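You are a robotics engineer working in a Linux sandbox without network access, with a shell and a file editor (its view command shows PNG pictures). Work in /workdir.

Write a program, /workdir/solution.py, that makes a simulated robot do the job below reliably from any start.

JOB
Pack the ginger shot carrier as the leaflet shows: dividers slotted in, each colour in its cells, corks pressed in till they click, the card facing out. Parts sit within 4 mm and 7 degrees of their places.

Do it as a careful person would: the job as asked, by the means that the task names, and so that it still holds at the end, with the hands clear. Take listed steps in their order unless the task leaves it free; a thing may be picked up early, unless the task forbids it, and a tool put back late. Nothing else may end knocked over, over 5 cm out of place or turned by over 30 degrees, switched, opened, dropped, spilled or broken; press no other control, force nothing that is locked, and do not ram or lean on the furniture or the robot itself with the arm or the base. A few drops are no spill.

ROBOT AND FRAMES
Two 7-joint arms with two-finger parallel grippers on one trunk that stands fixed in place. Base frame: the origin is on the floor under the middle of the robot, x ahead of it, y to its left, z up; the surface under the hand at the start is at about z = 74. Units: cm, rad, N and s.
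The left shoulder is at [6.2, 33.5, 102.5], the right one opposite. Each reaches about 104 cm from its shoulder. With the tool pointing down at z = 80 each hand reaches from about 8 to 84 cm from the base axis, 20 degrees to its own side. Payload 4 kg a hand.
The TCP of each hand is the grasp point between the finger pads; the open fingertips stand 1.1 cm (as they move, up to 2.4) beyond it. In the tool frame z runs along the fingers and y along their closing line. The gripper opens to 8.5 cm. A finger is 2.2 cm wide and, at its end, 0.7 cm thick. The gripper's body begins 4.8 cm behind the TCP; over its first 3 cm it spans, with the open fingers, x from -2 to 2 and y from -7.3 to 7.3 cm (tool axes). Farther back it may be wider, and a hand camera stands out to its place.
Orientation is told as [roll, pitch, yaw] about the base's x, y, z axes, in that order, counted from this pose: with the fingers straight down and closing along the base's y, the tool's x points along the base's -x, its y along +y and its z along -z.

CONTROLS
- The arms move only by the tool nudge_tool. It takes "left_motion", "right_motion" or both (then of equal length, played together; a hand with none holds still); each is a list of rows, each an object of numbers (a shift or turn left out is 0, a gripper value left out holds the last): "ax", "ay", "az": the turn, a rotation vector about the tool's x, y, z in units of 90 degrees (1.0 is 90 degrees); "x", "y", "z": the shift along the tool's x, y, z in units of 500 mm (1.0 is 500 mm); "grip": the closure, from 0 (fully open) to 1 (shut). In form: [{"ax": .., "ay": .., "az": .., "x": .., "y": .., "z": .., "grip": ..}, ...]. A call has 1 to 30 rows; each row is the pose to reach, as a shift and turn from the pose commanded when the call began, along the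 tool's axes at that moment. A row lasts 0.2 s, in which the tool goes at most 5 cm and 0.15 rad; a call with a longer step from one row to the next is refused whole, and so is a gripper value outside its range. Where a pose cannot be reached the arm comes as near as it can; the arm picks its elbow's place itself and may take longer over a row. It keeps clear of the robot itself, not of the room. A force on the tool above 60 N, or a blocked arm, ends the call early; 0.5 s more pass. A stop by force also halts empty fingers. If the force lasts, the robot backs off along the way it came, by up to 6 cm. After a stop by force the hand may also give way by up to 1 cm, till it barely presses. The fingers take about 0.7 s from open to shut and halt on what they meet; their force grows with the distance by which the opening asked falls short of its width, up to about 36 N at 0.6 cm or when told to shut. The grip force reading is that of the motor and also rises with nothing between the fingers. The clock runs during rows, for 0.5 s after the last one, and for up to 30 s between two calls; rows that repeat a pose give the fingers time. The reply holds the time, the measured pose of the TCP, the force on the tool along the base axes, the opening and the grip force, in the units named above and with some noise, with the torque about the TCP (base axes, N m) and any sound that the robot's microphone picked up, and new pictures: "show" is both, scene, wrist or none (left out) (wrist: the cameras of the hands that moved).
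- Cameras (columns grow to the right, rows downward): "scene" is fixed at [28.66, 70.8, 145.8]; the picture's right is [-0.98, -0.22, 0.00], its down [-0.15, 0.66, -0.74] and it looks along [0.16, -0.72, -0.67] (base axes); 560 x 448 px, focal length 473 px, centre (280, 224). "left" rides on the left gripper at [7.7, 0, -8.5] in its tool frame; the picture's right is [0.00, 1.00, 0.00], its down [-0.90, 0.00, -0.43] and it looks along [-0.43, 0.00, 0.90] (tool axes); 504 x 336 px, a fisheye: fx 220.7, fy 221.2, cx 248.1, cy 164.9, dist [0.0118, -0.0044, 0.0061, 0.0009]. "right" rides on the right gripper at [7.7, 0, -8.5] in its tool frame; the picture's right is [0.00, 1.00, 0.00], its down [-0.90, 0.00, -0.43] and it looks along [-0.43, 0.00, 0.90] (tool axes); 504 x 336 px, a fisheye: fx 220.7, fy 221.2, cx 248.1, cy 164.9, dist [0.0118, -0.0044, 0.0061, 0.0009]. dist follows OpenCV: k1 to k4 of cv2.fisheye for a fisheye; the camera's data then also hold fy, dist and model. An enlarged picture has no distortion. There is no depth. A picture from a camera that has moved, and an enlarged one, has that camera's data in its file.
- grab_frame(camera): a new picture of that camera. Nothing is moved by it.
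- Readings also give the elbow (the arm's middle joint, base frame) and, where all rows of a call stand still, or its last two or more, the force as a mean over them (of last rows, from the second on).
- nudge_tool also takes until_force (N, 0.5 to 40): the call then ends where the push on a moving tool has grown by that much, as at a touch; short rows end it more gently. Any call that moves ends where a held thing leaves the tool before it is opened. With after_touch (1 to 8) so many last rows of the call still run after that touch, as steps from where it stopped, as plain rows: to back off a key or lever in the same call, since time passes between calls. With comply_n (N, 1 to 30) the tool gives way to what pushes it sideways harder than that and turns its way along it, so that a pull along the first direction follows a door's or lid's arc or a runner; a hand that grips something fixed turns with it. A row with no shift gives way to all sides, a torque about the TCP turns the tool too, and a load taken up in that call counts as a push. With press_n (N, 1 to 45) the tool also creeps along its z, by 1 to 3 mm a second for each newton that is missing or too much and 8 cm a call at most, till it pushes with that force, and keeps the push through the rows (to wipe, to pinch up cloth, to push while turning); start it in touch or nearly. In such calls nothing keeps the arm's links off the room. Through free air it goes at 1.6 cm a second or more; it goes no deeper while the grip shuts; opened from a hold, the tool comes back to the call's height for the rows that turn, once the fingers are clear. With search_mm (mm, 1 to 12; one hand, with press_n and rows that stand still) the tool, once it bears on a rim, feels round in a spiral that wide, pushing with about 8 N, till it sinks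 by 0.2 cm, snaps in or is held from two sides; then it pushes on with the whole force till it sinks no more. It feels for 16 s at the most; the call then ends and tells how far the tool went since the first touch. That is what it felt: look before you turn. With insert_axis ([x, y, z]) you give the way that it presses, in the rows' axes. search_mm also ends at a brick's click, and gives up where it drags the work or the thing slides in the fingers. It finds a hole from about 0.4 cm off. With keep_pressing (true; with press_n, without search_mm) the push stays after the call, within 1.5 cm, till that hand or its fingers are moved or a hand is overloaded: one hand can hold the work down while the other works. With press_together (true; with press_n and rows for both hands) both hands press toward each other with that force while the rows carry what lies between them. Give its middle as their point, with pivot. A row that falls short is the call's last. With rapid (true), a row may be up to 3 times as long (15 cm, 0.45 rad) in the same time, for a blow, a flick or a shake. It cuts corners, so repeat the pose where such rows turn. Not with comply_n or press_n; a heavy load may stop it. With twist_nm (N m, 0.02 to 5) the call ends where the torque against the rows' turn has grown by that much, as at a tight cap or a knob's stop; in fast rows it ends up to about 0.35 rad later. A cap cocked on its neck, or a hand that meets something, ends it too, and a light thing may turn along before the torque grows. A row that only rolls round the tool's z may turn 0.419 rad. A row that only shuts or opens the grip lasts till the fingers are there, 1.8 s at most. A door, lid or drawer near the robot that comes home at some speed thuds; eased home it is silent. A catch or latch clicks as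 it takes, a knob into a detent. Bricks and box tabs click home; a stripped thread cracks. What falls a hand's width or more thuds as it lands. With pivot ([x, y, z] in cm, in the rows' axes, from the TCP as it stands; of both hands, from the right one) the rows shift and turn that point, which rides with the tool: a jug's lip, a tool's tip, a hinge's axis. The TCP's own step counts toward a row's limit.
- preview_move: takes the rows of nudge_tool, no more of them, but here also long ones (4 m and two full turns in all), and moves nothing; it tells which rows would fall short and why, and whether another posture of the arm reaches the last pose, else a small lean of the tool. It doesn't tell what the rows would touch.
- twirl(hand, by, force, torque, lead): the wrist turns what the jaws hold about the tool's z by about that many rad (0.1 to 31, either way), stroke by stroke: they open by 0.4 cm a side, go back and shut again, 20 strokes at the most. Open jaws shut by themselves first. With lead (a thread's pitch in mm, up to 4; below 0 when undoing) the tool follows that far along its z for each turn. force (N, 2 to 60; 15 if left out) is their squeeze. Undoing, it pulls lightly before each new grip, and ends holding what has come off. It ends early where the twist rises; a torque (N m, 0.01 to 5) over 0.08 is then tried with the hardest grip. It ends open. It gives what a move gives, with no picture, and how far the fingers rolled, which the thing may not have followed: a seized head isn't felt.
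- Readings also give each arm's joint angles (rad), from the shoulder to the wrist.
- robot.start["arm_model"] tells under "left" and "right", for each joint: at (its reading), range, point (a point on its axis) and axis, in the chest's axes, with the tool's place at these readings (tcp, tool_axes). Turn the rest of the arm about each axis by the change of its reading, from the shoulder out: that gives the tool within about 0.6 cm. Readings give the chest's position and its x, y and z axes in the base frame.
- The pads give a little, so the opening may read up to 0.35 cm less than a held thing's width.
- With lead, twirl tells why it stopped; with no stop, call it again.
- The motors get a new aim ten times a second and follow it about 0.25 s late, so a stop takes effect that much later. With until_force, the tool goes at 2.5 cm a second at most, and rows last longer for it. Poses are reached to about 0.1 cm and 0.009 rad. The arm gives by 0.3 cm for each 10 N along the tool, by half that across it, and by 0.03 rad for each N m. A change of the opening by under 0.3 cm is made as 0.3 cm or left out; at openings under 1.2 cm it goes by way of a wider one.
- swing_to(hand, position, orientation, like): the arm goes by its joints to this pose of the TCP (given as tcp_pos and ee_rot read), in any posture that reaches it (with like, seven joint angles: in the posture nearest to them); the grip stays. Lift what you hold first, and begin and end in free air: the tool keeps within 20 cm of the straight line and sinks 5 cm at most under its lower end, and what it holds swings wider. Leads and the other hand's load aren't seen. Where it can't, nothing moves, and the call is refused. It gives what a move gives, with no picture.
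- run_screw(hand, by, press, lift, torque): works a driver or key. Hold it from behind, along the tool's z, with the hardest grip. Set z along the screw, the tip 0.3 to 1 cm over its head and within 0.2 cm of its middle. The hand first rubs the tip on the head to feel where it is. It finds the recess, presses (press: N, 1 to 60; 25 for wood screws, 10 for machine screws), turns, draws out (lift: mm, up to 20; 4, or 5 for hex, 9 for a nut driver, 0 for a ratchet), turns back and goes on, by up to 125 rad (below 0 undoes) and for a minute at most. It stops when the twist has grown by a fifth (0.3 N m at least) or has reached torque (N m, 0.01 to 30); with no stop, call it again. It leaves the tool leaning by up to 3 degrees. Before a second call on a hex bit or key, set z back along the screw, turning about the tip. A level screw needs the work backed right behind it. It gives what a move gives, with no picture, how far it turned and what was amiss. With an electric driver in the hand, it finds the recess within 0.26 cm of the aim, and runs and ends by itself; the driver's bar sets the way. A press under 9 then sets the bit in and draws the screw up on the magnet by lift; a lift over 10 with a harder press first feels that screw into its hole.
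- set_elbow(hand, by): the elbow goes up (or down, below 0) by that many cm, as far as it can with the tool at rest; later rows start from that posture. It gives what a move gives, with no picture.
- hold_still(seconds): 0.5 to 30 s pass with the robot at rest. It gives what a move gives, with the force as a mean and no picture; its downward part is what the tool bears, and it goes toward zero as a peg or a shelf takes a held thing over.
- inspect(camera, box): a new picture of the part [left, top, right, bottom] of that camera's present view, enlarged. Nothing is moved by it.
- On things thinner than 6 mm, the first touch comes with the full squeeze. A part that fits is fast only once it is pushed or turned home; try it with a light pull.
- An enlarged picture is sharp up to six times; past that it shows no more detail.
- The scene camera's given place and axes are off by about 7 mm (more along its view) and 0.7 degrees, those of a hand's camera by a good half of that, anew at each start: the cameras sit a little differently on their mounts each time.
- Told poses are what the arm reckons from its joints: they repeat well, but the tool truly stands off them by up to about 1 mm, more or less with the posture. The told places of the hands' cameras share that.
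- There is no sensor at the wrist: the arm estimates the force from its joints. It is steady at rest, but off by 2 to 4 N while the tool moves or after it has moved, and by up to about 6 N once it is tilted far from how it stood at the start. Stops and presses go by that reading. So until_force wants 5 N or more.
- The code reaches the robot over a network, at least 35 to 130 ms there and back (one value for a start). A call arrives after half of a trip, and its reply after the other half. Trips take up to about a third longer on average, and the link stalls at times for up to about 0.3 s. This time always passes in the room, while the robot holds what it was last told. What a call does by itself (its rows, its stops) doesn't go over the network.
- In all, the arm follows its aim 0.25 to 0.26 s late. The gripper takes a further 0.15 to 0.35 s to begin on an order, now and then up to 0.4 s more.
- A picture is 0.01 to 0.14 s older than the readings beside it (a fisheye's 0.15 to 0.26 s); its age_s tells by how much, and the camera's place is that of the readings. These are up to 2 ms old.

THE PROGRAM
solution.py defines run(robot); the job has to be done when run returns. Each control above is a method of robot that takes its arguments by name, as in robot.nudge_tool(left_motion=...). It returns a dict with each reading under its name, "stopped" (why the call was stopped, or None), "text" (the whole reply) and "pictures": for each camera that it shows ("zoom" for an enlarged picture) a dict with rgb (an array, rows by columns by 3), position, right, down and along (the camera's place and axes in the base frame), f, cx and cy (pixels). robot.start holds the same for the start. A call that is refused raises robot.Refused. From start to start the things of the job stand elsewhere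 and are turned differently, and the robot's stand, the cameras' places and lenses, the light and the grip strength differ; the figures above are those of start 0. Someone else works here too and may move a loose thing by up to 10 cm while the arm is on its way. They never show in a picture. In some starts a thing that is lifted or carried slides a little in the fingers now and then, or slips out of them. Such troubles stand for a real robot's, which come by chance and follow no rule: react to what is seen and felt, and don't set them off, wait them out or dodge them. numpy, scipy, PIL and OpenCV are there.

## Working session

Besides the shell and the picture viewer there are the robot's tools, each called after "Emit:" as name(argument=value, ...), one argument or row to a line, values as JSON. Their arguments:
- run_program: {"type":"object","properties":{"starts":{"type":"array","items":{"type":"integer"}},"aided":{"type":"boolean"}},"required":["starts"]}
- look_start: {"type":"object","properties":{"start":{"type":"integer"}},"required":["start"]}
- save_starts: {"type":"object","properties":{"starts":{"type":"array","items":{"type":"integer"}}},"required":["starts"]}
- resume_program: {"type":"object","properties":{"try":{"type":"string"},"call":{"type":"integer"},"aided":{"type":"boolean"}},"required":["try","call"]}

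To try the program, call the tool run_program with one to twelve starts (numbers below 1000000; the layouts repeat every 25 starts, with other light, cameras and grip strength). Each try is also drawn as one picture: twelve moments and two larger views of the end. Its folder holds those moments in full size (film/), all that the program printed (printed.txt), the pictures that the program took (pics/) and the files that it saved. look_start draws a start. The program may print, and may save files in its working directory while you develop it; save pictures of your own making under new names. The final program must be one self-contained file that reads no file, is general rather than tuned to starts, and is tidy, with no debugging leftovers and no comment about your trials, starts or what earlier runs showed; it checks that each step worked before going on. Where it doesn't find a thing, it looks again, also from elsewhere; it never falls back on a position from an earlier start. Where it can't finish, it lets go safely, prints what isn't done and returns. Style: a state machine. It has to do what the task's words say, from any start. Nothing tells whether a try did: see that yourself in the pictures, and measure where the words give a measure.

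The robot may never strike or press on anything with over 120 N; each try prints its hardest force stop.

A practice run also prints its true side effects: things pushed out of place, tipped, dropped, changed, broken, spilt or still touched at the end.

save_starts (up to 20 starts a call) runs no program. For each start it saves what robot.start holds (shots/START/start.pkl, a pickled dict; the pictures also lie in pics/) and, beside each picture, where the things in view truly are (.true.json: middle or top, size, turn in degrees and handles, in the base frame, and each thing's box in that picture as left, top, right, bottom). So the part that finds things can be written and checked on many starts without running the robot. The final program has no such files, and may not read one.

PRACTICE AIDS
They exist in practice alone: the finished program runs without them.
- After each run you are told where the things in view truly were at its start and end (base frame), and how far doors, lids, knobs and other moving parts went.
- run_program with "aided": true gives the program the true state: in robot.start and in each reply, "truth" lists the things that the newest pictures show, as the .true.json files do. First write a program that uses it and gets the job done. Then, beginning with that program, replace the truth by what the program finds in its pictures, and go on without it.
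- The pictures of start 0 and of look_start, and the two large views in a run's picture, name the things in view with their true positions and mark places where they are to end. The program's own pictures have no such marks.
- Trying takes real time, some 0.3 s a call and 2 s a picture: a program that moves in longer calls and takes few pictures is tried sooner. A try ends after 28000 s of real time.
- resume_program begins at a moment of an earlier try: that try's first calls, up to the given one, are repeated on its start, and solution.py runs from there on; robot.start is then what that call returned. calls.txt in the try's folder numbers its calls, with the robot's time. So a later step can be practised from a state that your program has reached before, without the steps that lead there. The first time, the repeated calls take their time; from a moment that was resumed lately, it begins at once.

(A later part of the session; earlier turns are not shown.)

```bash
cd /workdir; sed -n 1020,1520p solution.py
```

```text
STEEPEST = 1.0            # the most that a hand leans near the table
TIPPING = 0.7             # the lean at which a divider is let go to lie flat
HOVER = 6.0               # how far above its grasp a hand stops to look
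LOW_LIFT = 3.0            # how far over the board a part is carried where the way is free
SAFE_FROM_EDGE = 13.0     # a bottle that falls over so far from the table's edge stays on it
MARGINS = (0.18, 0.18, 0.08)    # from the joints' limits, try by try: the real elbow may go elsewhere than foreseen
LEAST_MARGIN = 0.05       # the same, for the move at hand
SPARE_OPENINGS = (1.6, 0.9)
FACE_GRIPS = {            # how deep a plate is taken, and how far from its middle: the best first
    SHORT: (2.2, (1.5, 0, 3, -1.5, -3)), HANDLE: (2.2, (-1.5, -3, 0, 3, -4)), CARD: (0.9, (2, 0, -2))}
EDGE_GRIPS = {            # the heights of the two edges that are pinched, and how far from the middle
    SHORT: (0, SHORT_HEIGHT, (3.9, -3.9, 2.5, -2.5)), HANDLE: (11.0, 12.45, (1.5, -1.5))}
HAND_OVER_POSE = np.array([45.0, 17.0, 98.5, 0.0, 0.0, np.pi])      # of the left hand, before it presents a divider
PRESENTING = np.array([0.0, -20.4, 0.0, np.pi / 2, 0.0, 0.0])
GIVER_ROOM = box((-2.25, 2.25), (-7.2, 7.2), (-30, 4))              # what the other hand keeps out of
YAW_CHANGES = np.array(sorted(np.arange(-5, 7) * np.pi / 6, key=abs))


def hand_balls(opening):
    """Balls (x, y, z, radius) in the tool's frame that cover the hand, the bulky parts with room to spare."""
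    tip, half = fingertip(opening), opening / 2
    finger = [(x, half + out, tip - up, radius) for up, out, radius, width in (
        (0.35, 0.35, 0.36, 0.8), (1.0, 0.42, 0.43, 0.75), (1.8, 0.55, 0.56, 0.6), (2.6, 0.7, 0.7, 0.5),
        (3.4, 0.8, 0.8, 0.4), (4.3, 1.6, 1.0, 0.5), (5.2, 2.2, 1.05, 0.7), (5.2, 0.6, 1.0, 1.0))
        for x in (-width, 0, width)]
    finger += [(x, y, z, 1.3) for x in (-0.8, 0.8) for z in (-4.6, -6.2, -7.8)
               for y in (1.0, 3.0, 5.0 + opening / 7.5)]
    body = [(0, 0, z, 4.3) for z in range(-11, -18, -3)] + [(0, 0, z, 5.5) for z in range(-22, -35, -4)]
    body += [(8.2, 0, -9.9, 2.4), (5.5, 0, -11.5, 2.2)] + [(-4.6, y, z, 1.9) for y in (-1, 1) for z in (-9.3, -11.7)]
    body += [(x, y, -15.4, 2.6) for x in (4.5, 6.8) for y in (-3.2, 0, 3.2)]
    return np.array(finger + [(x, -y, z, r) for x, y, z, r in finger] + body)


def loaded_balls(opening, shape, hold):
    """The hand's balls, and points on the part that it holds."""
    points = np.vstack([along_lines(hull, np.roll(hull, -1, axis=0), 1.5)[0] for hull in shape.hulls])
    return np.vstack([hand_balls(opening), np.c_[hold(points), np.zeros(len(points))]])


def clearance(balls, poses, solids, enough=3.0):
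    """The least gap between the solids and the balls, which ride on the tool through the poses."""
    centres = np.vstack([tool_frame(pose)(balls[:, :3]) for pose in poses])
    return gap_between(centres, np.tile(balls[:, 3], len(poses)), solids, enough)


def gap_between(centres, radii, solids, enough=3.0):
    for solid in solids:
        near = np.linalg.norm(centres - solid.frame.p, axis=1) - radii < np.linalg.norm(solid.half) + enough
        if near.any():
            enough = min(enough, (solid.distance(centres[near]) - radii[near]).min())
    return enough


@dataclass
class Grasp:
    hold: Frame           # the part's frame in the tool's
    pose: np.ndarray
    way_in: np.ndarray    # the shift from where the hand stops to look to the pose
    width: float
    opening: float
    cost: float

    @property
    def release(self):
        return min(self.opening, self.width + 0.9)


@dataclass
class Plan:
    arm: Arm
    part: Part
    grasp: Grasp
    goal: Frame = None        # where the part is to be let go; None if the other hand is to take it
    goal_yaw: float = 0.0     # of the hand, with its winding
    packs: bool = False       # whether the goal is the part's place in the crate


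def alike(pose, other, angle):
    return np.abs(pose - other)[:3].max() < 1.2 and np.abs(wrap(pose - other))[3:].max() < angle


def round_grasps(part, ground, pitches):
    """Ways to take a bottle or a cork across its axis. The hand may lean round a lying one, to reach farther."""
    axis = part.frame.R[:, 2]
    if abs(axis[2]) > 0.995:
        yaws, variants = np.linspace(0, 2 * np.pi, 24, endpoint=False), [(0, 0), (0.5, 0), (-0.5, 0)]
    else:
        yaws, variants = np.arctan2(axis[1], axis[0]) + np.array([0, np.pi]), [(0, 0), (0, 0.35), (0, 0.6)]
    rolls = (0, -0.3, 0.3) if abs(axis[2]) < 0.2 else (0,)
    if part.shape is CORK:
        height, depth, width = 1.9, 0.65, 2 * CAP_RADIUS
    elif axis[2] > 0.9:
        height, depth, width = *((8.8, 0.7) if any(pitches) else (8.5, 0.9)), 2 * NECK_RADIUS
    else:
        height, depth, width = 4.2, 0.9, 2 * BOTTLE_RADIUS
    contact = part.frame(height * Z)
    for yaw, pitch, roll, spare, (shift, less) in itertools.product(yaws, pitches, rolls, SPARE_OPENINGS, variants):
        leaned = Frame(contact, turn(yaw * Z) @ turn(roll * X))
        tool = leaned @ Frame(shift * X, turn(pitch * Y) @ FINGERS_DOWN) @ Frame((depth - less - fingertip(width)) * Z)
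        lowest = contact[2] - (depth - less) * np.cos(pitch) - 1.1 * abs(np.sin(pitch))
        tool = tool.shifted(max(0, ground + 0.22 - lowest) * Z)
        yield Grasp(tool.inverse() @ part.frame, tool_pose(tool, yaw), -HOVER * leaned.R[:, 2], width, width + spare,
                    abs(pitch) + 10 * abs(roll) + 0.3 * (spare < 1) + 2 * (less + abs(shift)))


def righted(hold, yaw, tilt):
    """A held part's axes with the hand at a yaw and pitched till the part has that tilt; and that pitch."""
    ahead, _, up = FINGERS_DOWN @ hold.R[:, 2]
    pitch = min((wrap(s * tilt - np.arctan2(ahead, up)) for s in SIGNS), key=abs)
    return tool_frame(np.array([0, 0, 0, 0, pitch, yaw])).R @ hold.R, pitch


def face_grasps(part, pitches):
    """Ways to take a plate by its faces, from its top."""
    half_width, _, top = part.shape.hulls[0].max(0)
    depth, shifts = FACE_GRIPS[part.shape]
    for side, pitch, shift, spare in itertools.product(SIGNS, pitches, shifts, SPARE_OPENINGS):
        tool = tool_frame(np.array([0, side * shift, top, 0, pitch, side * np.pi / 2]))
        tool = tool @ Frame((depth - fingertip(2 * half_width)) * Z)
        yield Grasp(tool.inverse(), tool_pose(part.frame @ tool), -HOVER * part.frame.R[:, 2], 2 * half_width,
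                    2 * half_width + spare, abs(pitch) + 0.3 * (spare < 1) + abs(shift - shifts[0]) / 3)


def edge_grasps(part, arm):
    """Ways to pinch a lying divider by two of its edges, so that its top is up once the arm presents it."""
    low, high, shifts = EDGE_GRIPS[part.shape]
    width = high - low
    for shift, slant, depth in itertools.product(shifts, (0, -0.2, 0.2), np.arange(-0.15, 0.7, 0.05)):
        closing = arm.mirror[1] * part.frame.R @ turn(slant * Y) @ Z
        down = np.cross(part.frame.R[:, 1], closing)
        down *= -np.sign(down[2])
        beyond = depth + abs(slant) * width / 2 - fingertip(width)
        tool = Frame(part.frame((0, shift, low + width / 2)) + beyond * down,
                     np.c_[np.cross(closing, down), closing, down])
        yield Grasp(tool.inverse() @ part.frame, tool_pose(tool), HOVER * down, width, width + 1.1,
                    40 * abs(slant) - 10 * depth - abs(shift))


def corner_grasps(part):
    """Ways to take a steep divider by its faces, whichever of its corners is up."""
    normal, width = part.frame.R[:, 0], 2 * part.shape.hulls[0].max(0)[0]
    corners = np.unique(part.shape.hulls[0] * (0, 1, 1), axis=0) @ part.frame.R.T + part.frame.p - part.middle
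    for side, swing, spare in itertools.product(SIGNS, (0, -0.35, 0.35), SPARE_OPENINGS):
        closing, down = side * normal, turn(swing * normal) @ unit(normal[2] * normal - Z)
        heights = -corners @ down
        for corner, height in zip(corners, heights):
            if height > max(2.9, heights.max() - 2):
                tool = Frame(part.middle + (1 - 2.8 / height) * corner - fingertip(width) * down,
                             np.c_[np.cross(closing, down), closing, down])
                yield Grasp(tool.inverse() @ part.frame, tool_pose(tool), HOVER * down, width, width + spare,
                            3 * abs(swing) + 0.3 * (spare < 1))


class Planner:
    """Finds grasps and routes that keep the hand and the arm clear of the scene."""

    def __init__(self, arms):
        self.arms, self.scene, self.margin = arms, None, MARGINS[0]
        self.blocked = []      # grasp poses at which the hand met something or got no hold
        self.robot_solids = {arm: [] for arm in arms}
        for arm in arms:
            parked = PARK_POSE * arm.mirror
            _, _, points = arm.chain.forward(np.array(PARK_POSTURE))
            column = rod(points[1] - 30 * Z, points[1], 6.5)
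            body = [rod(points[1], points[3], 9), rod(points[3], points[5], 9), rod(points[5], parked[:3] + 8 * Z, 11)]
            for other in arms:
                self.robot_solids[other] += [column] + body * (other is not arm)

    def solids(self, arm, without=None):
        return self.robot_solids[arm] + (self.scene.solids(without) if self.scene else [])

    def route(self, start, goal, balls, solids, shoulder=None):
        """Waypoints up, across and down; given a shoulder, the ways up and down slant toward it where it is far.

        The way across lies above the height of a bottle, in case one stands where it isn't known.
        """
        if np.linalg.norm((goal - start)[:2]) < 1.5 and np.abs(goal - start)[3:].max() < 0.15:
            return [goal]
        floor = self.scene.origin.p[2] + BOTTLE_HEIGHT + 1 if self.scene else 0
        lows = [pose[2] + max(0, floor - (tool_frame(pose)(balls[:, :3])[:, 2] - balls[:, 3]).min())
                for pose in (start, goal)]
        for height in min(lows) + np.arange(0, 36, 2.0):
            legs = []
            for pose, low in zip((start, goal), lows):
                top = moved(pose, (max(height, low) - pose[2]) * Z)
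                inward = np.zeros(3) if shoulder is None else (shoulder - pose[:3]) * (1, 1, 0)
                pull = np.clip(np.linalg.norm(inward) - 54, 0, 10)
                slant = [moved(pose, min(3.2, top[2] - pose[2]) * Z), moved(top, pull * unit(inward))]
                legs.append(slant if pull else [top])
            way = legs[0] + legs[1][::-1]
            poses = [way[0]] + [pose for leg in zip(way, way[1:]) for pose in steps(*leg, 2.0)]
            if clearance(balls, poses, solids, 1.3) > 1.2:
                return [pose for before, pose in zip([start] + way, way + [goal]) if not np.allclose(before, pose)]
        return None

    def follow(self, arm, joints, waypoints, solids, margin):
        """The arm's joints at the end of the waypoints; None if it can't follow them or its forearm isn't clear."""
        forearm = []
        for start, goal in zip(waypoints, waypoints[1:]):
            for pose in steps(start, goal, 7.0, 0.25):
                joints = arm.chain.track(joints, tool_frame(pose), margin)
                if joints is None:
                    return None
                forearm.append(np.linspace(*arm.chain.forward(joints)[2][[3, 5]], 5))
        centres = np.vstack(forearm)
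        return joints if gap_between(centres, np.full(len(centres), 6.0), solids, 1.0) > 0 else None

    def travel(self, arm, start, joints, goal, balls, solids, beyond=(), margin=LEAST_MARGIN):
        """Waypoints to a pose, in whichever winding of the wrist gets there and on by the changes `beyond`."""
        change = wrap(goal[5] - start[5])
        yaws = start[5] + np.array([change, change - 2 * np.pi * np.sign(change)])
        for yaw, shoulder in itertools.product(yaws, (None, arm.chain.points[1])):
            if abs(joints[6] - arm.mirror[5] * (yaw - start[5])) > 4.2:
                continue
            wound = np.r_[goal[:5], yaw]
            waypoints = self.route(start, wound, balls, solids, shoulder)
            if waypoints is None:
                continue
            onward = [moved(wound, change) for change in beyond]
            end = self.follow(arm, joints, [start, *waypoints, *onward], solids, margin)
            if end is not None:
                return waypoints, end
        return None, None

    def level_ways(self, start, lift, toward, balls, solids):
        """Waypoints up by a lift and on, in several directions round a shift, as far as each is free."""
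        lifted = moved(start, lift * Z)
        least = np.clip(clearance(balls, [lifted], solids), 0.4, 1.3) - 0.1
        brink = min(self.scene.from_edge(lifted[:3]), SAFE_FROM_EDGE) - 0.1

        def free(pose):
            return clearance(balls, [pose], solids, 1.3) > least and self.scene.from_edge(pose[:3]) > brink

        for angle in (0, -0.35, 0.35, -0.7, 0.7):
            way = steps(lifted, moved(lifted, np.cos(angle) * turn(angle * Z) @ toward), 1.0)
            yield [lifted, *list(itertools.takewhile(free, way))[-1:]]

    def low_way(self, arm, part, balls, goal, beyond):
        """Waypoints that keep a part just clear of the board, as near to a goal as a straight line is free.

        A bottle at the table's front edge is first drawn inward, barely lifted.
        """
        scene, solids, drawn = self.scene, self.solids(arm, part), []
        level = arm.aim[2] + max(scene.origin.p[2] - part.lowest, -2)      # of the hand, with the part on the board
        lack = SAFE_FROM_EDGE - scene.from_edge(part.middle)
        if part.shape in BOTTLES and lack > 3:
            ways = self.level_ways(arm.aim, level + 1 - arm.aim[2], lack * scene.origin.R[:, 0], balls, solids)
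            drawn = max(ways, key=lambda way: scene.from_edge(way[-1][:3]))
        start = [arm.aim, *drawn][-1]
        ways = self.level_ways(start, level + LOW_LIFT - start[2], (goal - start)[:3] * (1, 1, 0), balls, solids)
        for way in sorted(ways, key=lambda way: np.linalg.norm((goal - way[-1])[:2])):
            joints = self.follow(arm, arm.joints, [arm.aim, *drawn, *way], solids, self.margin)
            if joints is not None and self.travel(arm, way[-1], joints, goal, balls, solids, beyond, self.margin)[0]:
                return drawn + way
        return []

    def grasps(self, part, pitches):
        if part.shape in PLATES:
            return face_grasps(part, pitches)
        return round_grasps(part, float(self.scene.ground(part.middle)), pitches)

    def clear_grasps(self, arm, part, grasps, yaw_now):
        """Those of the grasps that the hand can come down to, the best first and no two alike."""
        solids = [solid for solid in self.solids(arm, part) if solid.distance(part.middle[None])[0] < 45]
        rated, given = [], []
        for grasp in grasps:
            tool = tool_frame(grasp.pose)
            if not arm.chain.may_reach(tool) or -tool.R[2, 2] < np.cos(STEEPEST + 0.01):
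                continue
            balls = hand_balls(grasp.opening)
            if grasp.width > 5:      # wide fingers reach farther as they close
                balls = np.vstack([balls, hand_balls(grasp.width)])
            gap = clearance(balls, [grasp.pose], solids, 1.5)
            if gap > 0.12:
                grasp.cost += 0.4 * (1.5 - gap) ** 2 + 0.05 * abs(wrap(grasp.pose[5] - yaw_now))
                grasp.cost += 10 * sum(alike(grasp.pose, pose, 0.15) for pose in self.blocked)
                rated.append(grasp)
        for grasp in sorted(rated, key=lambda grasp: grasp.cost):
            if any(alike(grasp.pose, pose, 0.01) for pose in given):
                continue
            way_in = [moved(grasp.pose, -share * grasp.way_in) for share in np.arange(0.15, 2.3, 0.25)]
            if clearance(hand_balls(grasp.opening), way_in, solids, 0.2) > 0.12:
                given.append(grasp.pose)
                yield grasp

    def reach(self, arm, start, joints, grasp):
        """The grasp as the wrist winds to it, and the joints there; None if it is out of reach."""
        waypoints, joints = self.travel(arm, start, joints, moved(grasp.pose, -grasp.way_in), hand_balls(grasp.opening),
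                                        self.solids(arm), [grasp.way_in], self.margin)
        return waypoints and (replace(grasp, pose=np.r_[grasp.pose[:5], waypoints[-1][5]]), joints)

    def deliver(self, arm, part, grasp, joints, goal, rise):
        """The hand's pose and the joints with the part at a goal; None if there is no clear way."""
        solids = self.solids(arm, part)
        pose = tool_pose(goal @ grasp.hold.inverse())
        way_down = [moved(pose, height * Z) for height in np.arange(0, rise + 8, 1.5)]
        if clearance(hand_balls(grasp.release), way_down, solids, 0.2) < 0.05:
            return None
        balls = loaded_balls(grasp.width, part.shape, grasp.hold)
        waypoints, joints = self.travel(arm, grasp.pose, joints, moved(pose, rise * Z), balls, solids,
                                        [-rise * Z, 4 * Z], self.margin)
        return waypoints and (moved(waypoints[-1], (4 - rise) * Z), joints)

    def packing(self, arm, part, place, giver=None):
        """A plan that takes a standing part to its place in the crate, maybe out of a giver's hand."""
        target = self.scene.crate.frame @ place.frame.shifted(place.drop * Z)
        for pitches in ((0,), (-0.3, 0.3, -0.55, 0.55)):
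            grasps = [grasp for grasp in self.grasps(part, pitches) if not giver
                      or clearance(hand_balls(grasp.opening), [grasp.pose], [GIVER_ROOM.within(giver.frame)]) > 0]
            for grasp in itertools.islice(self.clear_grasps(arm, part, grasps, arm.aim[5]), 24):
                reached = self.reach(arm, arm.aim, arm.joints, grasp)
                if not reached:
                    continue
                grasp, joints = reached
                if part.shape in PLATES:
                    goals = [target] + [target @ placed((0, 0, 0), np.pi)] * (part.shape is not CARD)
                    goals.sort(key=lambda goal: abs(wrap(goal.yaw - part.frame.yaw)))
                else:
                    outward = self.scene.crate.frame.yaw + np.pi * (place.frame.p[0] > 0)
                    goals = [Frame(target.p, righted(grasp.hold, yaw, 0.0)[0]) for yaw in (outward, outward + np.pi)]
                for goal in goals:
                    if end := self.deliver(arm, part, grasp, joints, goal, place.rise):
                        return Plan(arm, part, grasp, goal, end[0][5], True)
        return None

    def handing_over(self, arm, part):
        """A plan that pinches a lying divider and presents it to the other hand."""
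        for grasp in self.clear_grasps(arm, part, edge_grasps(part, arm), arm.aim[5]):
            if reached := self.reach(arm, arm.aim, arm.joints, grasp):
                grasp, joints = reached
                balls = loaded_balls(grasp.width, part.shape, grasp.hold)
                if self.travel(arm, grasp.pose, joints, HAND_OVER_POSE * arm.mirror, balls, self.solids(arm, part),
                               [PRESENTING * arm.mirror], self.margin)[0]:
                    return Plan(arm, part, grasp)
        return None

    def free_spots(self, arm, part, away_from=None):
        """Spots on the board with room round them and handy for the arm, the best first."""
        scene = self.scene
        spots = scene.origin(ground_grid((-15, 11), (-36, 37), 2.0))
        room = np.min([solid.distance(spots + 0.7 * Z) for other in scene.parts(part) for solid in other.solids]
                      + [RACK.within(scene.origin).distance(spots)], axis=0)
        if away_from is not None:
            room = np.minimum(room, np.linalg.norm((spots - away_from)[:, :2], axis=1) - 6)
        span = np.linalg.norm((spots - arm.chain.points[1])[:, :2], axis=1)
        scores = (np.minimum(room, 11) - 0.4 * np.maximum(np.abs(span - 44) - 6, 0)
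                  - 0.08 * np.linalg.norm(spots - part.middle, axis=1)
                  - 0.5 * np.maximum(SAFE_FROM_EDGE - scene.from_edge(spots), 0))
        scores[room < min(part.radius * (part.frame.tilt > 0.5) + 3.5, 9.5)] = -np.inf
        return [spots[i] for i in itertools.islice(peaks(spots, scores, -99, 5.0), 8)]

    def setting_down(self, arm, part, tilt, away_from=None):
        """A plan that sets a bottle or cork on a free spot with the given tilt, from where it can be taken on."""
        spots = self.free_spots(arm, part, away_from)
        for grasp in itertools.islice(self.turning_grasps(arm, part, tilt, arm.aim[5]), 8):
            reached = self.reach(arm, arm.aim, arm.joints, grasp)
            if not reached:
                continue
            grasp, joints = reached
            for spot, change in itertools.product(spots, YAW_CHANGES):
                laid = resting(part.shape, spot + 0.05 * Z, turned=righted(grasp.hold, grasp.pose[5] + change, tilt)[0])
                end = self.deliver(arm, part, grasp, joints, laid.frame, 2.0)
                if end and (tilt < 0.1 or self.can_turn(arm, part, laid, *end)):
                    return Plan(arm, part, grasp, laid.frame, end[0][5], False)
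        return None

    def laying_flat(self, arm, part):
        """A plan that leans a divider so far over a free spot that it sinks flat there."""
        spots = self.free_spots(arm, part)
        for grasp in itertools.islice(self.clear_grasps(arm, part, corner_grasps(part), arm.aim[5]), 8):
            reached = self.reach(arm, arm.aim, arm.joints, grasp)
            if not reached:
                continue
            grasp, joints = reached
            for spot, change, side in itertools.product(spots, YAW_CHANGES, SIGNS):
                hand = tool_frame(np.array([0, 0, 0, side * TIPPING, 0, grasp.pose[5] + change]))
                laid = resting(part.shape, spot + 0.05 * Z, turned=hand.R @ grasp.hold.R)
                if end := self.deliver(arm, part, grasp, joints, laid.frame, 2.0):
                    return Plan(arm, part, grasp, laid.frame, end[0][5], False)
        return None

    def turning_grasps(self, arm, part, tilt, yaw_now):
        """The clear grasps from which the hand can bring a part to a tilt without leaning too far."""
        half = abs(part.frame.tilt - tilt) / 2
        pitches = sorted({round(s * (half + extra), 2) for s in SIGNS for extra in (0, -0.2, 0.2, -0.45, 0.45, 0.7)})
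        grasps = self.grasps(part, [pitch for pitch in pitches if abs(pitch) <= STEEPEST])
        rated = [(max(abs(grasp.pose[4]), abs(righted(grasp.hold, 0, tilt)[1])), grasp)
                 for grasp in self.clear_grasps(arm, part, grasps, yaw_now)]
        rated.sort(key=lambda pair: 3 * pair[0] + pair[1].cost - abs(pair[1].pose[4]))
        return [grasp for lean, grasp in rated if lean <= STEEPEST]

    def can_turn(self, arm, part, laid, pose, joints):
        """Whether the part, once it lies so, can be taken for its next turn toward upright."""
        kept, part.frame = part.frame, laid.frame
        options = self.turning_grasps(arm, part, tilts_for(part)[0], pose[5])[:3]
        possible = any(self.reach(arm, pose, joints, grasp) for grasp in options)
        part.frame = kept
        return possible


def tilts_for(part):
    """How to set a part down: a quarter turn nearer to upright, or else as it is."""
    quarters = round(part.frame.tilt / (np.pi / 2))
    return [quarter * np.pi / 2 for quarter in (quarters - 1, quarters) if quarter >= 0]


# ---------------------------------------------------------------------------- the job

BOARD_HEIGHT = 75.0       # roughly; the crate tells it exactly
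SURVEY_HEIGHT = 30.0      # of the hand over the board: above the leaflet and all else
ENTRY_GAP = 0.5           # a part is lined up this far above where it enters
IN_HAND = [0.1, 0.04, 0.4, 0.003, 0.04, 0.003]    # spreads for `fit`: a part slides down along the pads and swings
PINCHED = [0.3, 0.03, 0.15, 0.1, 0.1, 0.003]      # the same for a divider that is held by its edges
ENTRY_OFFSETS = [(0, 0), (0, 0), (0, 0.08), (0, -0.08), (0.07, 0), (-0.07, 0), (0, 0.16), (0, -0.16)]   # across, along
CALIBRATION_SIGHTS = [    # the left hand's yaw, pitch and roll, and how far it stands to its own side
    (0.1, 0, 0, 24), (0.1, 0, 0.25, 0), (0.1, -0.3, -0.2, 0), (0.3, 0, 0, -15), (1.57, 0.1, 0, 0),
    (3.1, -0.1, 0, 0), (3.1, 0, 0, 24)]
TIME_LIMIT = 2500.0       # s on the robot's clock
MOST_STUDIES = 8          # close looks at doubtful parts after one survey
SLIPPED = "the held thing left"


@dataclass(eq=False)
class Place:
    shape: Shape
    frame: Frame              # of the packed part, in the crate's axes
    depth: float              # how far the part goes in
    seat: "Place" = None      # a cork's bottle
    drop: float = 0.0         # the part is let go this far above its place
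    ahead: float = 0.0        # its hold is measured this far in front of the crate, over the bare board
    part: Part = None
    tries: int = 0
    silent: bool = False      # a cork that gave no click

    @property
    def rise(self):
        return self.depth - self.drop + (2.0 if self.seat else ENTRY_GAP + 0.7)


def leaflet_places():
    """The places in the leaflet's order. Ginger stands on the left, seen from the card's side."""
    floor = CRATE_FLOOR * Z
    shorts = [Place(SHORT, placed(floor + s * CELL / 2 * Y, np.pi / 2), CRATE_TOP - CRATE_FLOOR) for s in SIGNS]
    bottles = [Place(shape, Frame(floor + CELL * (row * X + column * Y)), SHORT_HEIGHT)
               for shape, column in zip(BOTTLES, (1, 0, -1)) for row in (0.5, -0.5)]
    corks = [Place(CORK, bottle.frame.shifted((BOTTLE_HEIGHT - PLUG_LENGTH) * Z), PLUG_LENGTH, bottle)
             for bottle in bottles]
    card = Place(CARD, Frame((HOLDER_X, 0, HOLDER_LEDGE)), HOLDER_TOP - HOLDER_LEDGE, drop=1.75, ahead=1.6)
    return [*shorts, Place(HANDLE, Frame(floor), SHORT_HEIGHT), *bottles, *corks, card]


def apart(shape, one, other):
    """How far any point of a shape lies between two of its frames."""
    return np.linalg.norm(one(shape.hulls[0]) - other(shape.hulls[0]), axis=1).max()


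def in_place(part, nominal):
    middle = part.shape.hulls[0].mean(0)
    return np.linalg.norm(part.frame(middle) - nominal(middle)) < 0.4 and part.frame.tilt < 0.1


class State(enum.Enum):
    FIND_CRATE = enum.auto()
    SURVEY = enum.auto()
    SEARCH = enum.auto()
    STUDY = enum.auto()
    CHOOSE = enum.auto()
    GRASP = enum.auto()
    HAND_OVER = enum.auto()
    CARRY = enum.auto()
    SET_DOWN = enum.auto()
    INSERT = enum.auto()
    PRESS = enum.auto()
    PUT_BACK = enum.auto()
    FOLLOW_CRATE = enum.auto()
    CHECK = enum.auto()
    FINISH = enum.auto()
    DONE = enum.auto()


class Slipped(Exception):
    """The held part has left the fingers."""


class Packer:
    """The state machine: each state is a method of its name that returns the next state."""

    def __init__(self, robot):
        self.robot, self.readings = robot, dict(robot.start)
        self.arms = [Arm(robot, side, self.readings) for side in ("left", "right")]
        self.planner = Planner(self.arms)
        self.places = leaflet_places()
        self.scene = None
        self.busy = None          # the arm that isn't parked
        self.plan = None
        self.hold = None          # the held part's frame in the tool's
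        self.way_back = None      # the hand's pose that returns that part to where it was
        self.views, self.barren = [], []      # the last survey or search, and the spots ruled out in it
        self.lost_at = None
        self.surveys = self.crate_searches = 0
```

```bash
cd /workdir; sed -n 1520,2023p solution.py
```

```text
        self.surveys = self.crate_searches = 0

    def run(self):
        state = State.FIND_CRATE
        while state is not State.DONE:
            if self.readings["clock"] > TIME_LIMIT and not self.hold:
                state = State.FINISH
            try:
                state = getattr(self, state.name.lower())()
            except Slipped:
                state = self.after_slip()
            except self.robot.Refused as refusal:
                print(f"The robot refused a call: {refusal}")
                state = State.DONE if state is State.FINISH else State.FINISH
        undone = [place.shape.name + " (no click)" * place.silent
                  for place in self.places if place.silent or not place.part]
        print("Not done: " + ", ".join(undone) if undone else "The carrier is packed.")

    @property
    def place(self):
        return next((place for place in self.places if not place.part), None)

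    # ---- moving

    def park(self, arm):
        """Take an arm out of the way, and put its elbow back up."""
        parked = PARK_POSE * arm.mirror
        waypoints, _ = self.planner.travel(arm, arm.aim, arm.joints, parked, hand_balls(arm.opening),
                                           self.planner.solids(arm))
        stop = arm.move(*waypoints or [moved(arm.aim, max(parked[2] - arm.aim[2], 0) * Z)])
        if stop or np.abs(wrap(arm.joints - PARK_POSTURE)).max() > 0.5:
            arm.reset_posture()
        self.busy = None

    def go(self, arm, pose, beyond=(), opening=None, margin=LEAST_MARGIN):
        """Travel to a pose by a clear route, if there is one that lets the arm go on by the shifts `beyond`."""
        part = self.plan.part if self.hold else None
        balls = loaded_balls(arm.opening, part.shape, self.hold) if part else hand_balls(opening or arm.opening)
        waypoints, _ = self.planner.travel(arm, arm.aim, arm.joints, pose, balls,
                                           self.planner.solids(arm, part), beyond, margin)
        if not waypoints:
            return False
        if self.busy not in (arm, None):
            self.park(self.busy)
        self.busy = arm
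        if len(waypoints) > 1 and np.allclose(waypoints[0][:2], arm.aim[:2]):
            self.checked(arm.move(waypoints.pop(0), stride=2.0 if part else 4.8))
        return not self.checked(arm.move(*waypoints, opening=opening, stride=3.5 if part else 4.8, settle=True))

    def checked(self, stop):
        """The reason for a stop, unless it is that the held part is gone."""
        if self.hold and (SLIPPED in (stop or "") or self.plan.arm.opening < self.plan.grasp.width / 2 - 0.2):
            raise Slipped
        return stop

    def arms_for(self, point):
        return sorted(self.arms, key=lambda arm: np.linalg.norm(point - arm.chain.points[1]) - 8 * (arm is self.busy))

    def sight(self, arm, poses, target, radius):
        """A picture of a target from the first of the poses that the arm can get to, or None."""
        for pose in poses:
            way_down = [moved(pose, height * Z) for height in range(0, 16, 2)]
            if clearance(hand_balls(arm.opening), way_down, self.planner.solids(arm)) > 1.5 and self.go(arm, pose):
                return arm.look(target, radius)
        return None

    def look_round(self, target, radius, distance, facing=None):
        """Pictures of a spot from several sides; if it can be, with the hand's yaw near `facing`."""
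        for arm, farther in itertools.product(self.arms_for(target), (0, 7)):
            yaws = (arm.aim[5] if facing is None else facing) + YAW_CHANGES
            views = [self.sight(arm, [arm.sight_pose(target, distance + farther, yaw, pitch, roll) for yaw in yaws],
                                target, radius) for pitch, roll in ((0.1, 0.3), (0.1, -0.3), (-0.35, 0))]
            views = [view for view in views if view]
            if len(views) > 1:
                return views
        return []

    # ---- finding things

    def find_crate(self):
        """Find the crate, and calibrate each hand's camera on it."""
        for arm in self.arms:
            arm.move(moved(arm.aim, max(PARK_POSE[2] - arm.aim[2], 0) * Z))
        for arm in sorted(self.arms, key=lambda arm: -abs(arm.aim[1])):
            arm.reset_posture()
        crate, views, self.busy = None, [], None
        arms = self.arms[::-1] if self.crate_searches % 2 else self.arms
        for arm, (x, y) in itertools.product(arms, ((48, 20), (48, -2), (60, 10), (36, 10))):
            if not crate and self.go(arm, np.array([x, y, PARK_POSE[2], 0, 0, np.pi / 2]) * arm.mirror):
                views.append(arm.look(np.array([x, 0, BOARD_HEIGHT]), 28))
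                crate = find_crate(views, BOARD_HEIGHT) if len(views) > 1 else None
        if not crate:
            return self.look_again()
        left, right = self.arms
        crate = self.calibrate(left, crate)
        seen = self.calibrate(right, crate)
        if min(crate.match, seen.match) < SURE[CRATE] + 0.1 or apart(CRATE, crate.frame, seen.frame) > 0.6:
            return self.look_again()
        right.offset = seen.frame.p - crate.frame.p
        right.aim = moved(right.aim, -right.offset)
        self.scene = self.planner.scene = Scene(crate)
        return State.SURVEY

    def look_again(self):
        """Forget what was made of a crate that wasn't clearly seen."""
        for arm in self.arms:
            arm.mount_error = Frame()
        self.crate_searches += 1
        return State.FIND_CRATE if self.crate_searches < 3 else State.FINISH

    def calibrate(self, arm, crate):
        """Fit the crate and the mounting of the arm's camera to pictures from several sides."""
        middle, side = crate.frame(3 * Z), arm.mirror[5]
        views = [self.sight(arm, [moved(arm.sight_pose(middle, 26, side * yaw, pitch, side * roll), side * shift * Y)
                                  for shift in (aside, aside + 5)], middle, 11.5)
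                 for yaw, pitch, roll, aside in CALIBRATION_SIGHTS]
        views = [view for view in views if view]
        for reach in (1.5, 0.2):
            crate = fit(crate, views, [2, 2, 1, 1e-4, 1e-4, 0.1], reach, calibrate=True)
        return crate

    def survey(self):
        """Look over the whole table, each time from other places."""
        origin, views = self.scene.origin, []
        yaw, shift = np.pi / 2 + (0, -1.0, 1.0)[self.surveys % 3], (0, 7, -4)[self.surveys % 3]
        for arm in sorted(self.arms, key=lambda arm: arm is not self.busy):
            for index, across in enumerate((-2, 12, 26, 40, 54)):
                row = origin((0, arm.mirror[1] * (across + shift), 0))
                stations = [np.array([x, row[1] + 3 * arm.mirror[1], row[2] + SURVEY_HEIGHT, 0, 0, yaw * arm.mirror[5]])
                            for x in ((46, 38), (58, 52, 44))[index % 2]]
                if any(self.go(arm, station) for station in stations):
                    views += [arm.look(row + ahead * X, 17) for ahead in (-5, 20)]
        self.surveys += 1
        if not self.scene.leaflet:
            self.scene.find_leaflet(views)
        self.scene.drop_absent(views)
        self.views, self.barren = views, []
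        return State.STUDY

    def search(self):
        """Look round the spot where a part was lost."""
        self.views, self.barren = self.look_round(self.lost_at, 16, 30), []
        self.scene.drop_absent(self.views)
        return State.STUDY

    def study(self):
        """Take stock, and look closely at one part that seems not to stand upright."""
        scene = self.scene
        scene.take_stock(self.views, self.barren)
        doubtful = [part for part in scene.loose if not part.studied]
        if not doubtful or len(self.barren) >= MOST_STUDIES:
            scene.loose = [part for part in scene.loose if part.studied]
            self.surveys *= not scene.complete
            return State.CHOOSE if scene.complete or self.surveys >= 3 else State.SURVEY
        spot = doubtful[0].middle
        views = self.look_round(spot, doubtful[0].radius + 4, 21)
        scene.loose = [part for part in scene.loose if part.studied]
        scene.take_stock(views, likely=[spot])
        for part in scene.loose:
            part.studied |= np.linalg.norm(part.middle - spot) < part.radius + 2
        self.barren.append(spot)
        return State.STUDY

    def lose(self, part):
        """Give a part up as gone from where it was."""
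        self.scene.loose = [other for other in self.scene.loose if other is not part]
        self.lost_at = part.middle
        self.lost_at[2] = self.scene.ground(self.lost_at) + 2
        return State.SEARCH

    def after_slip(self):
        arm, part = self.plan.arm, self.plan.part
        print(f"The {part.shape.name} slipped out of the fingers.")
        part.frame, self.hold = arm.frame @ self.hold, None
        arm.move(moved(arm.aim, 8 * Z))
        return self.lose(part)

    # ---- packing

    def choose(self):
        """Plan how to fill the next place: at once, or by first turning or moving a part."""
        place = self.place
        if not place or place.tries >= 12:
            return State.FINISH
        place.tries += 1
        for margin in MARGINS:
            self.planner.margin = margin
            self.plan = next((plan for plan in self.plans_for(place) if plan), None)
            if self.plan:
                return State.GRASP
            if self.busy:
                self.park(self.busy)
        return State.SURVEY if place.tries < 3 else State.FINISH

    def plans_for(self, place):
        """Plans toward filling a place, the most direct first; None for each that doesn't work out."""
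        planner, scene = self.planner, self.scene
        parts = [part for part in scene.loose if part.shape is place.shape]
        parts.sort(key=lambda part: np.linalg.norm(part.middle - scene.crate.middle))
        yield from self.plans_with(parts, place)
        for part in parts:
            near = [other for other in scene.loose if other.shape not in PLATES
                    and 0 < np.linalg.norm(other.middle - part.middle) < 15]
            near.sort(key=lambda other: np.linalg.norm(other.middle - part.middle))
            for count, other in enumerate(near, 1):
                loose, scene.loose = scene.loose, [kept for kept in scene.loose if kept not in near[:count]]
                in_the_way = any(self.plans_with([part], place))
                scene.loose = loose
                if in_the_way:
                    yield from (planner.setting_down(arm, other, tilt, part.middle)
                                for tilt in tilts_for(other) for arm in self.arms_for(other.middle))

    def plans_with(self, parts, place):
        """Plans that pack one of the parts, else that turn one toward upright, else that carry one to more room."""
        pairs = [(arm, part) for part in parts for arm in self.arms_for(part.middle)]
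        leaning = STEEPEST if place.shape in PLATES else 0.3
        yield from (self.planner.packing(arm, part, place) for arm, part in pairs if part.frame.tilt < leaning)
        if place.shape in DIVIDERS:
            yield from (self.planner.handing_over(arm, part) for arm, part in pairs if part.frame.tilt > 0.6)
            yield from (self.planner.laying_flat(arm, part) for arm, part in pairs if part.frame.tilt > 0.6)
        elif place.shape is not CARD:
            for step in (0, 1):
                yield from (self.planner.setting_down(arm, part, tilt)
                            for arm, part in pairs for tilt in tilts_for(part)[step:step + 1])

    def grasp(self):
        plan = self.plan
        if not self.approach():
            self.park(plan.arm)
            return State.CHOOSE
        if not self.take():
            return self.lose(plan.part)
        return State.CARRY if plan.goal else State.HAND_OVER

    def approach(self):
        """Go to where the hand stops to look, if it can be with the wrist wound as planned."""
        arm, grasp = self.plan.arm, self.plan.grasp
        return any(self.go(arm, moved(grasp.pose, -grasp.way_in), [grasp.way_in], grasp.opening, margin)
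                   for margin in (self.planner.margin, LEAST_MARGIN))

    def take(self):
        """Come down round the part, looking twice that it is still there, and close; says whether it is held."""
        arm, part, grasp = self.plan.arm, self.plan.part, self.plan.grasp
        hover = arm.aim.copy()
        pose = np.r_[grasp.pose[:3], hover[3:]]
        contact = grasp.hold.inverse()(fingertip(grasp.width) * Z)      # in the part's axes
        for guards in ({"until_force": 6}, {}):
            seen = self.scene.refit(part, [arm.look(part.middle, part.radius + 1.5)])
            hidden = seen.points < 20
            seen = part if hidden else seen
            shift = seen.frame(contact) - part.frame(contact)
            pose = moved(pose, shift)
            gone = not hidden and (seen.match < 0.75 * SURE[part.shape] or np.linalg.norm(shift) > 0.8)
            if gone or arm.move(pose, settle=True, **guards):
                self.planner.blocked.append(grasp.pose)
                arm.move(hover)
                return False
            part.frame = seen.frame if part.frame.tilt % np.pi > 0.1 else part.frame.shifted(shift)
        arm.grip(0)
        if not -0.45 < arm.opening - grasp.width < 0.3 or arm.opening < 0.05:
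            self.planner.blocked.append(grasp.pose)
            arm.grip(grasp.opening)
            arm.move(hover)
            return False
        # The fingers centre and square what they close on.
        hold = arm.frame.inverse() @ part.frame
        squared = turn(np.cross(hold.R @ grasp.hold.R[1], Y)) @ hold.R
        self.hold = grasp.hold = Frame(hold(contact) * (1, 0, 1) - squared @ contact, squared)
        self.way_back = arm.pose
        return True

    def hand_over(self):
        """Hold a pinched divider upright in the air, and take it by its faces with the other hand."""
        pinch, giver, part = self.plan, self.plan.arm, self.plan.part
        taker = next(arm for arm in self.arms if arm is not giver)
        stood_up = placed(np.r_[part.middle[:2], part.lowest], part.frame.yaw)
        if not self.go(giver, HAND_OVER_POSE * giver.mirror, [PRESENTING * giver.mirror]):
            return State.PUT_BACK
        waiting = giver.aim
        if not self.checked(giver.move(moved(waiting, PRESENTING * giver.mirror), stride=3.5, settle=True)):
            part.frame = giver.frame @ self.hold
            view = giver.look(part.middle, part.radius + 1.5)
            part.frame = self.scene.refit(part, [view], PINCHED, about=view.tool).frame
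            pinched = self.hold, self.way_back
            self.plan, self.hold, self.busy = self.planner.packing(taker, part, self.place, giver), None, taker
            if self.plan and self.approach() and self.take():
                giver.grip(pinch.grasp.opening)
                giver.move(moved(giver.aim, -HOVER * giver.frame.R[:, 2]), waiting)
                self.park(giver)
                self.way_back, self.busy = tool_pose(stood_up @ self.hold.inverse()), taker
                return State.CARRY
            self.park(taker)
            self.plan, (self.hold, self.way_back), self.busy = pinch, pinched, giver
        self.checked(giver.move(waiting, stride=3.5))
        return State.PUT_BACK

    def carry(self):
        """Bring the part over its goal; glass and what rolls stays low while all that stands about is known."""
        plan, arm, part = self.plan, self.plan.arm, self.plan.part
        rise = self.place.rise if plan.packs else 2.0
        pose = tool_pose(plan.goal.shifted(rise * Z) @ self.hold.inverse(), plan.goal_yaw)
        if part.shape not in PLATES and self.scene.complete:
            balls = loaded_balls(arm.opening, part.shape, self.hold)
            self.checked(arm.move(*self.planner.low_way(arm, part, balls, pose, [-rise * Z]), stride=2.0))
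        if not self.go(arm, pose, [-rise * Z]):
            return State.PUT_BACK
        return State.INSERT if plan.packs else State.SET_DOWN

    def measure_hold(self, views):
        """See how the part sits in the fingers, starting from where it last clearly slid to."""
        part, grasp, tool = self.plan.part, self.plan.grasp, views[0].tool
        pads = placed(tool(1.5 * Z), tool.yaw)
        for _ in range(3):
            part.frame = tool @ grasp.hold
            seen = self.scene.refit(part, views, IN_HAND, 0.7, about=pads, finest=0.06)
            if seen.match < SURE[part.shape]:
                break
            self.hold = tool.inverse() @ seen.frame
            if apart(part.shape, self.hold, grasp.hold) < 0.35:
                break
            grasp.hold = self.hold
        part.frame = tool @ self.hold

    def release(self, way_out=Z):
        arm, part = self.plan.arm, self.plan.part
        part.frame, self.hold = arm.frame @ self.hold, None
        arm.grip(self.plan.grasp.release)
        arm.move(moved(arm.aim, HOVER * way_out), stride=2.0, settle=True)

    def set_down(self):
        """Lower the part onto the board at the planned tilt and let go."""
        plan, arm, part = self.plan, self.plan.arm, self.plan.part
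        self.measure_hold([arm.look(arm.frame(self.hold.p), part.radius + 2)])
        goal = Part(part.shape, plan.goal)
        turned = part.frame.R if part.shape in PLATES else righted(self.hold, arm.aim[5], plan.goal.tilt)[0]
        laid = resting(part.shape, np.r_[goal.middle[:2], goal.lowest], turned=turned)
        pose = tool_pose(laid.frame @ self.hold.inverse(), arm.aim[5])
        self.checked(arm.move(moved(pose, 0.6 * Z), stride=1.0))
        self.checked(arm.move(moved(pose, -0.15 * Z), stride=0.15, until_force=5))
        if part.shape in PLATES:
            self.release(-arm.frame.R[:, 2])
            return self.lose(part)
        self.release()
        part.frame = laid.frame
        seen = self.scene.refit(part, [arm.look(part.middle, part.radius + 1.5)])
        part.frame = seen.frame
        return State.CHOOSE if seen.match > SURE[part.shape] + 0.1 else self.lose(part)

    def seated_frame(self, views):
        """Where the held part belongs, as these views have it; None if they don't show the crate where it was."""
        scene, place, part = self.scene, self.place, self.plan.part
        if place.seat:
            bottle = scene.refit(place.seat.part, views, [0.2, 0.2, 0.02, 1e-3, 1e-3, 1e-3], 0.5, finest=0.06)
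            if bottle.match < 0.75 * SURE[bottle.shape]:
                return None
            spot = bottle.frame((BOTTLE_HEIGHT - PLUG_LENGTH) * Z)
        else:
            crate = scene.refit(scene.crate, views, [0.2, 0.2, 0.04, 1e-4, 1e-4, 0.01], 0.5, finest=0.06)
            if crate.match < SURE[CRATE]:
                return None
            scene.move_crate(crate.frame)
            target = scene.crate.frame @ place.frame
            if part.shape in PLATES:
                return target @ placed((0, 0, 0), np.pi * (abs(wrap(target.yaw - part.frame.yaw)) > np.pi / 2))
            spot = target.p
        return Frame(spot, turn(np.cross(part.frame.R[:, 2], Z)) @ part.frame.R)

    def look_at_work(self):
        """Pictures of the held part and what lies under it; of a plate, also of its nearer corner."""
        arm, shape = self.plan.arm, self.plan.part.shape
        frame = arm.frame @ self.hold
        if shape not in PLATES:
            return [arm.look(frame(Z), 4 if shape is CORK else 7)]
        corner = max(shape.hulls[0][shape.hulls[0][:, 2] == 0], key=lambda point: self.hold(point)[0])
        return [arm.look(frame(corner), 3), arm.look(frame(2 * Z), 12)]

    def line_up(self, height, offset):
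        """Bring the held part over its place, or that far beside it.

        Gives the hand's height with the part seated, or None if the place isn't seen.
        """
        arm, place = self.plan.arm, self.place
        tolerance = 0.025 if place.shape in PLATES else 0.06
        if place.ahead:
            self.checked(arm.move(moved(arm.aim, self.scene.crate.frame.R @ (-place.ahead * X)), settle=True))
        for look in range(1 if place.ahead else 3):
            views = self.look_at_work()
            self.measure_hold(views)
            target = self.seated_frame(views)
            if not target:
                return None
            seated = tool_pose(target @ Frame((*offset, 0)) @ self.hold.inverse(), arm.aim[5])
            goal = moved(seated, height * Z)
            error = tool_frame(goal)(self.hold.p) - arm.frame(self.hold.p)
            if look and np.abs(error[:2]).max() < 1.6 * tolerance and abs(goal[5] - arm.pose[5]) < tolerance / 6:
                break
            self.checked(arm.home_in(goal, self.hold.p, tolerance))
        return seated[2]

    def insert(self):
        """Line the part up, lower it by feel, and let go once it is seated."""
        arm, place = self.plan.arm, self.place
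        arm.clicked = False
        for offset in ENTRY_OFFSETS:
            seated = self.line_up(place.depth + (1.5 if place.seat else ENTRY_GAP), offset)
            if seated is None:
                break
            above = arm.pose
            if self.push_home(seated):
                proud = place.shape in DIVIDERS and arm.pose[2] > seated + 0.2
                self.release()
                return State.PRESS if place.seat or proud else State.CHECK
            self.checked(arm.move(moved(above, 0.7 * Z), stride=1.0, settle=True))
        return State.PUT_BACK

    def sink_to(self, height, force, stride=0.5):
        """Lower the hand to a height; says whether it got there without a push of that force."""
        arm = self.plan.arm
        return not self.checked(arm.move(np.r_[arm.pose[:2], height, arm.pose[3:]], stride=stride, until_force=force))

    def push_home(self, height):
        """Lower the lined-up part till the hand is at that height; says whether it is then seated."""
        arm, place = self.plan.arm, self.place
        if place.shape is CORK:
            self.sink_to(height, 9, 0.2)
            return arm.pose[2] < height + 0.9
        if place.shape in PLATES:
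            entry = height + (place.depth if place.shape is CARD else CRATE_TOP - CRATE_FLOOR)
            if not self.sink_to(entry - 0.9, 6, 0.15):
                return False
            if place.shape is CARD:
                return True
            before = self.hold
            self.measure_hold(self.look_at_work())
            if apart(place.shape, before, self.hold) > 0.5:
                return False
        if not self.sink_to(height + 0.6, 10):
            return False
        self.sink_to(height - 0.8, 6, 0.15)
        return True

    def press(self):
        """Press the part home with the shut fingertips, a cork till it clicks: in a grip it would slide."""
        arm, part, place = self.plan.arm, self.plan.part, self.place
        arm.grip(0)
        touch = np.r_[part.frame(part.shape.height * Z) + fingertip(0) * Z, 0, 0, arm.aim[5]]
        above = moved(touch, HOVER * Z)
        for force in (30, 36, 44) if place.seat else (20,):
            arm.move(above, moved(touch, Z), settle=True)
            self.sink_to(touch[2] - 0.5, 6, 0.3)
            arm.press(force)
            arm.move(above, stride=2.0, settle=True)
            if arm.clicked:
                break
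        place.silent = part.shape is CORK and not arm.clicked
        return State.CHECK

    def put_back(self):
        """Return a part that can't be packed to where it was taken from."""
        arm, part = self.plan.arm, self.plan.part
        if self.go(arm, moved(self.way_back, 3 * Z)):
            self.checked(arm.home_in(np.r_[moved(self.way_back, 2 * Z)[:5], arm.aim[5]], self.hold.p, 0.03))
        self.sink_to(self.way_back[2], 6, 0.3)
        self.release()
        self.lose(part)
        return State.FOLLOW_CRATE

    def follow_crate(self):
        self.scene.follow_crate(self.look_round(self.scene.crate.middle, 19, 34))
        return State.SEARCH

    def check(self):
        """See that the part sits in its place: from above and, if in doubt, from other sides."""
        scene, place, part = self.scene, self.place, self.plan.part
        nominal = scene.crate.frame @ place.frame
        part.frame = Frame(np.r_[part.frame.p[:2], nominal.p[2]], nominal.R)
        for doubt in (False, True):
            if doubt or part.shape in PLATES:
                facing = nominal.yaw + 0.8 * doubt if part.shape in PLATES else None
                views = self.look_round(part.middle, part.radius + 2, 24, facing)
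            else:
                views = [self.plan.arm.look(part.middle, part.radius + 1.5)]
            seen = scene.refit(part, views, [0.15, 0.15, 0.1 + 0.4 * doubt, 0.02, 0.02, 0.02], 0.5)
            found = seen.match > (0.8 if doubt else 1) * SURE[part.shape]
            if found and in_place(seen, nominal):
                part.frame = Frame(np.r_[seen.frame.p[:2], nominal.p[2]], nominal.R)
                scene.loose.remove(part)
                scene.packed.append(part)
                place.part = part
                return State.CHOOSE
        part.frame = seen.frame
        return State.CHOOSE if found else self.lose(part)

    def finish(self):
        """Set down what is still held, and take the hands clear."""
        if self.hold:
            self.put_back()
        if self.busy:
            self.park(self.busy)
        return State.DONE


def run(robot):
    Packer(robot).run()
```

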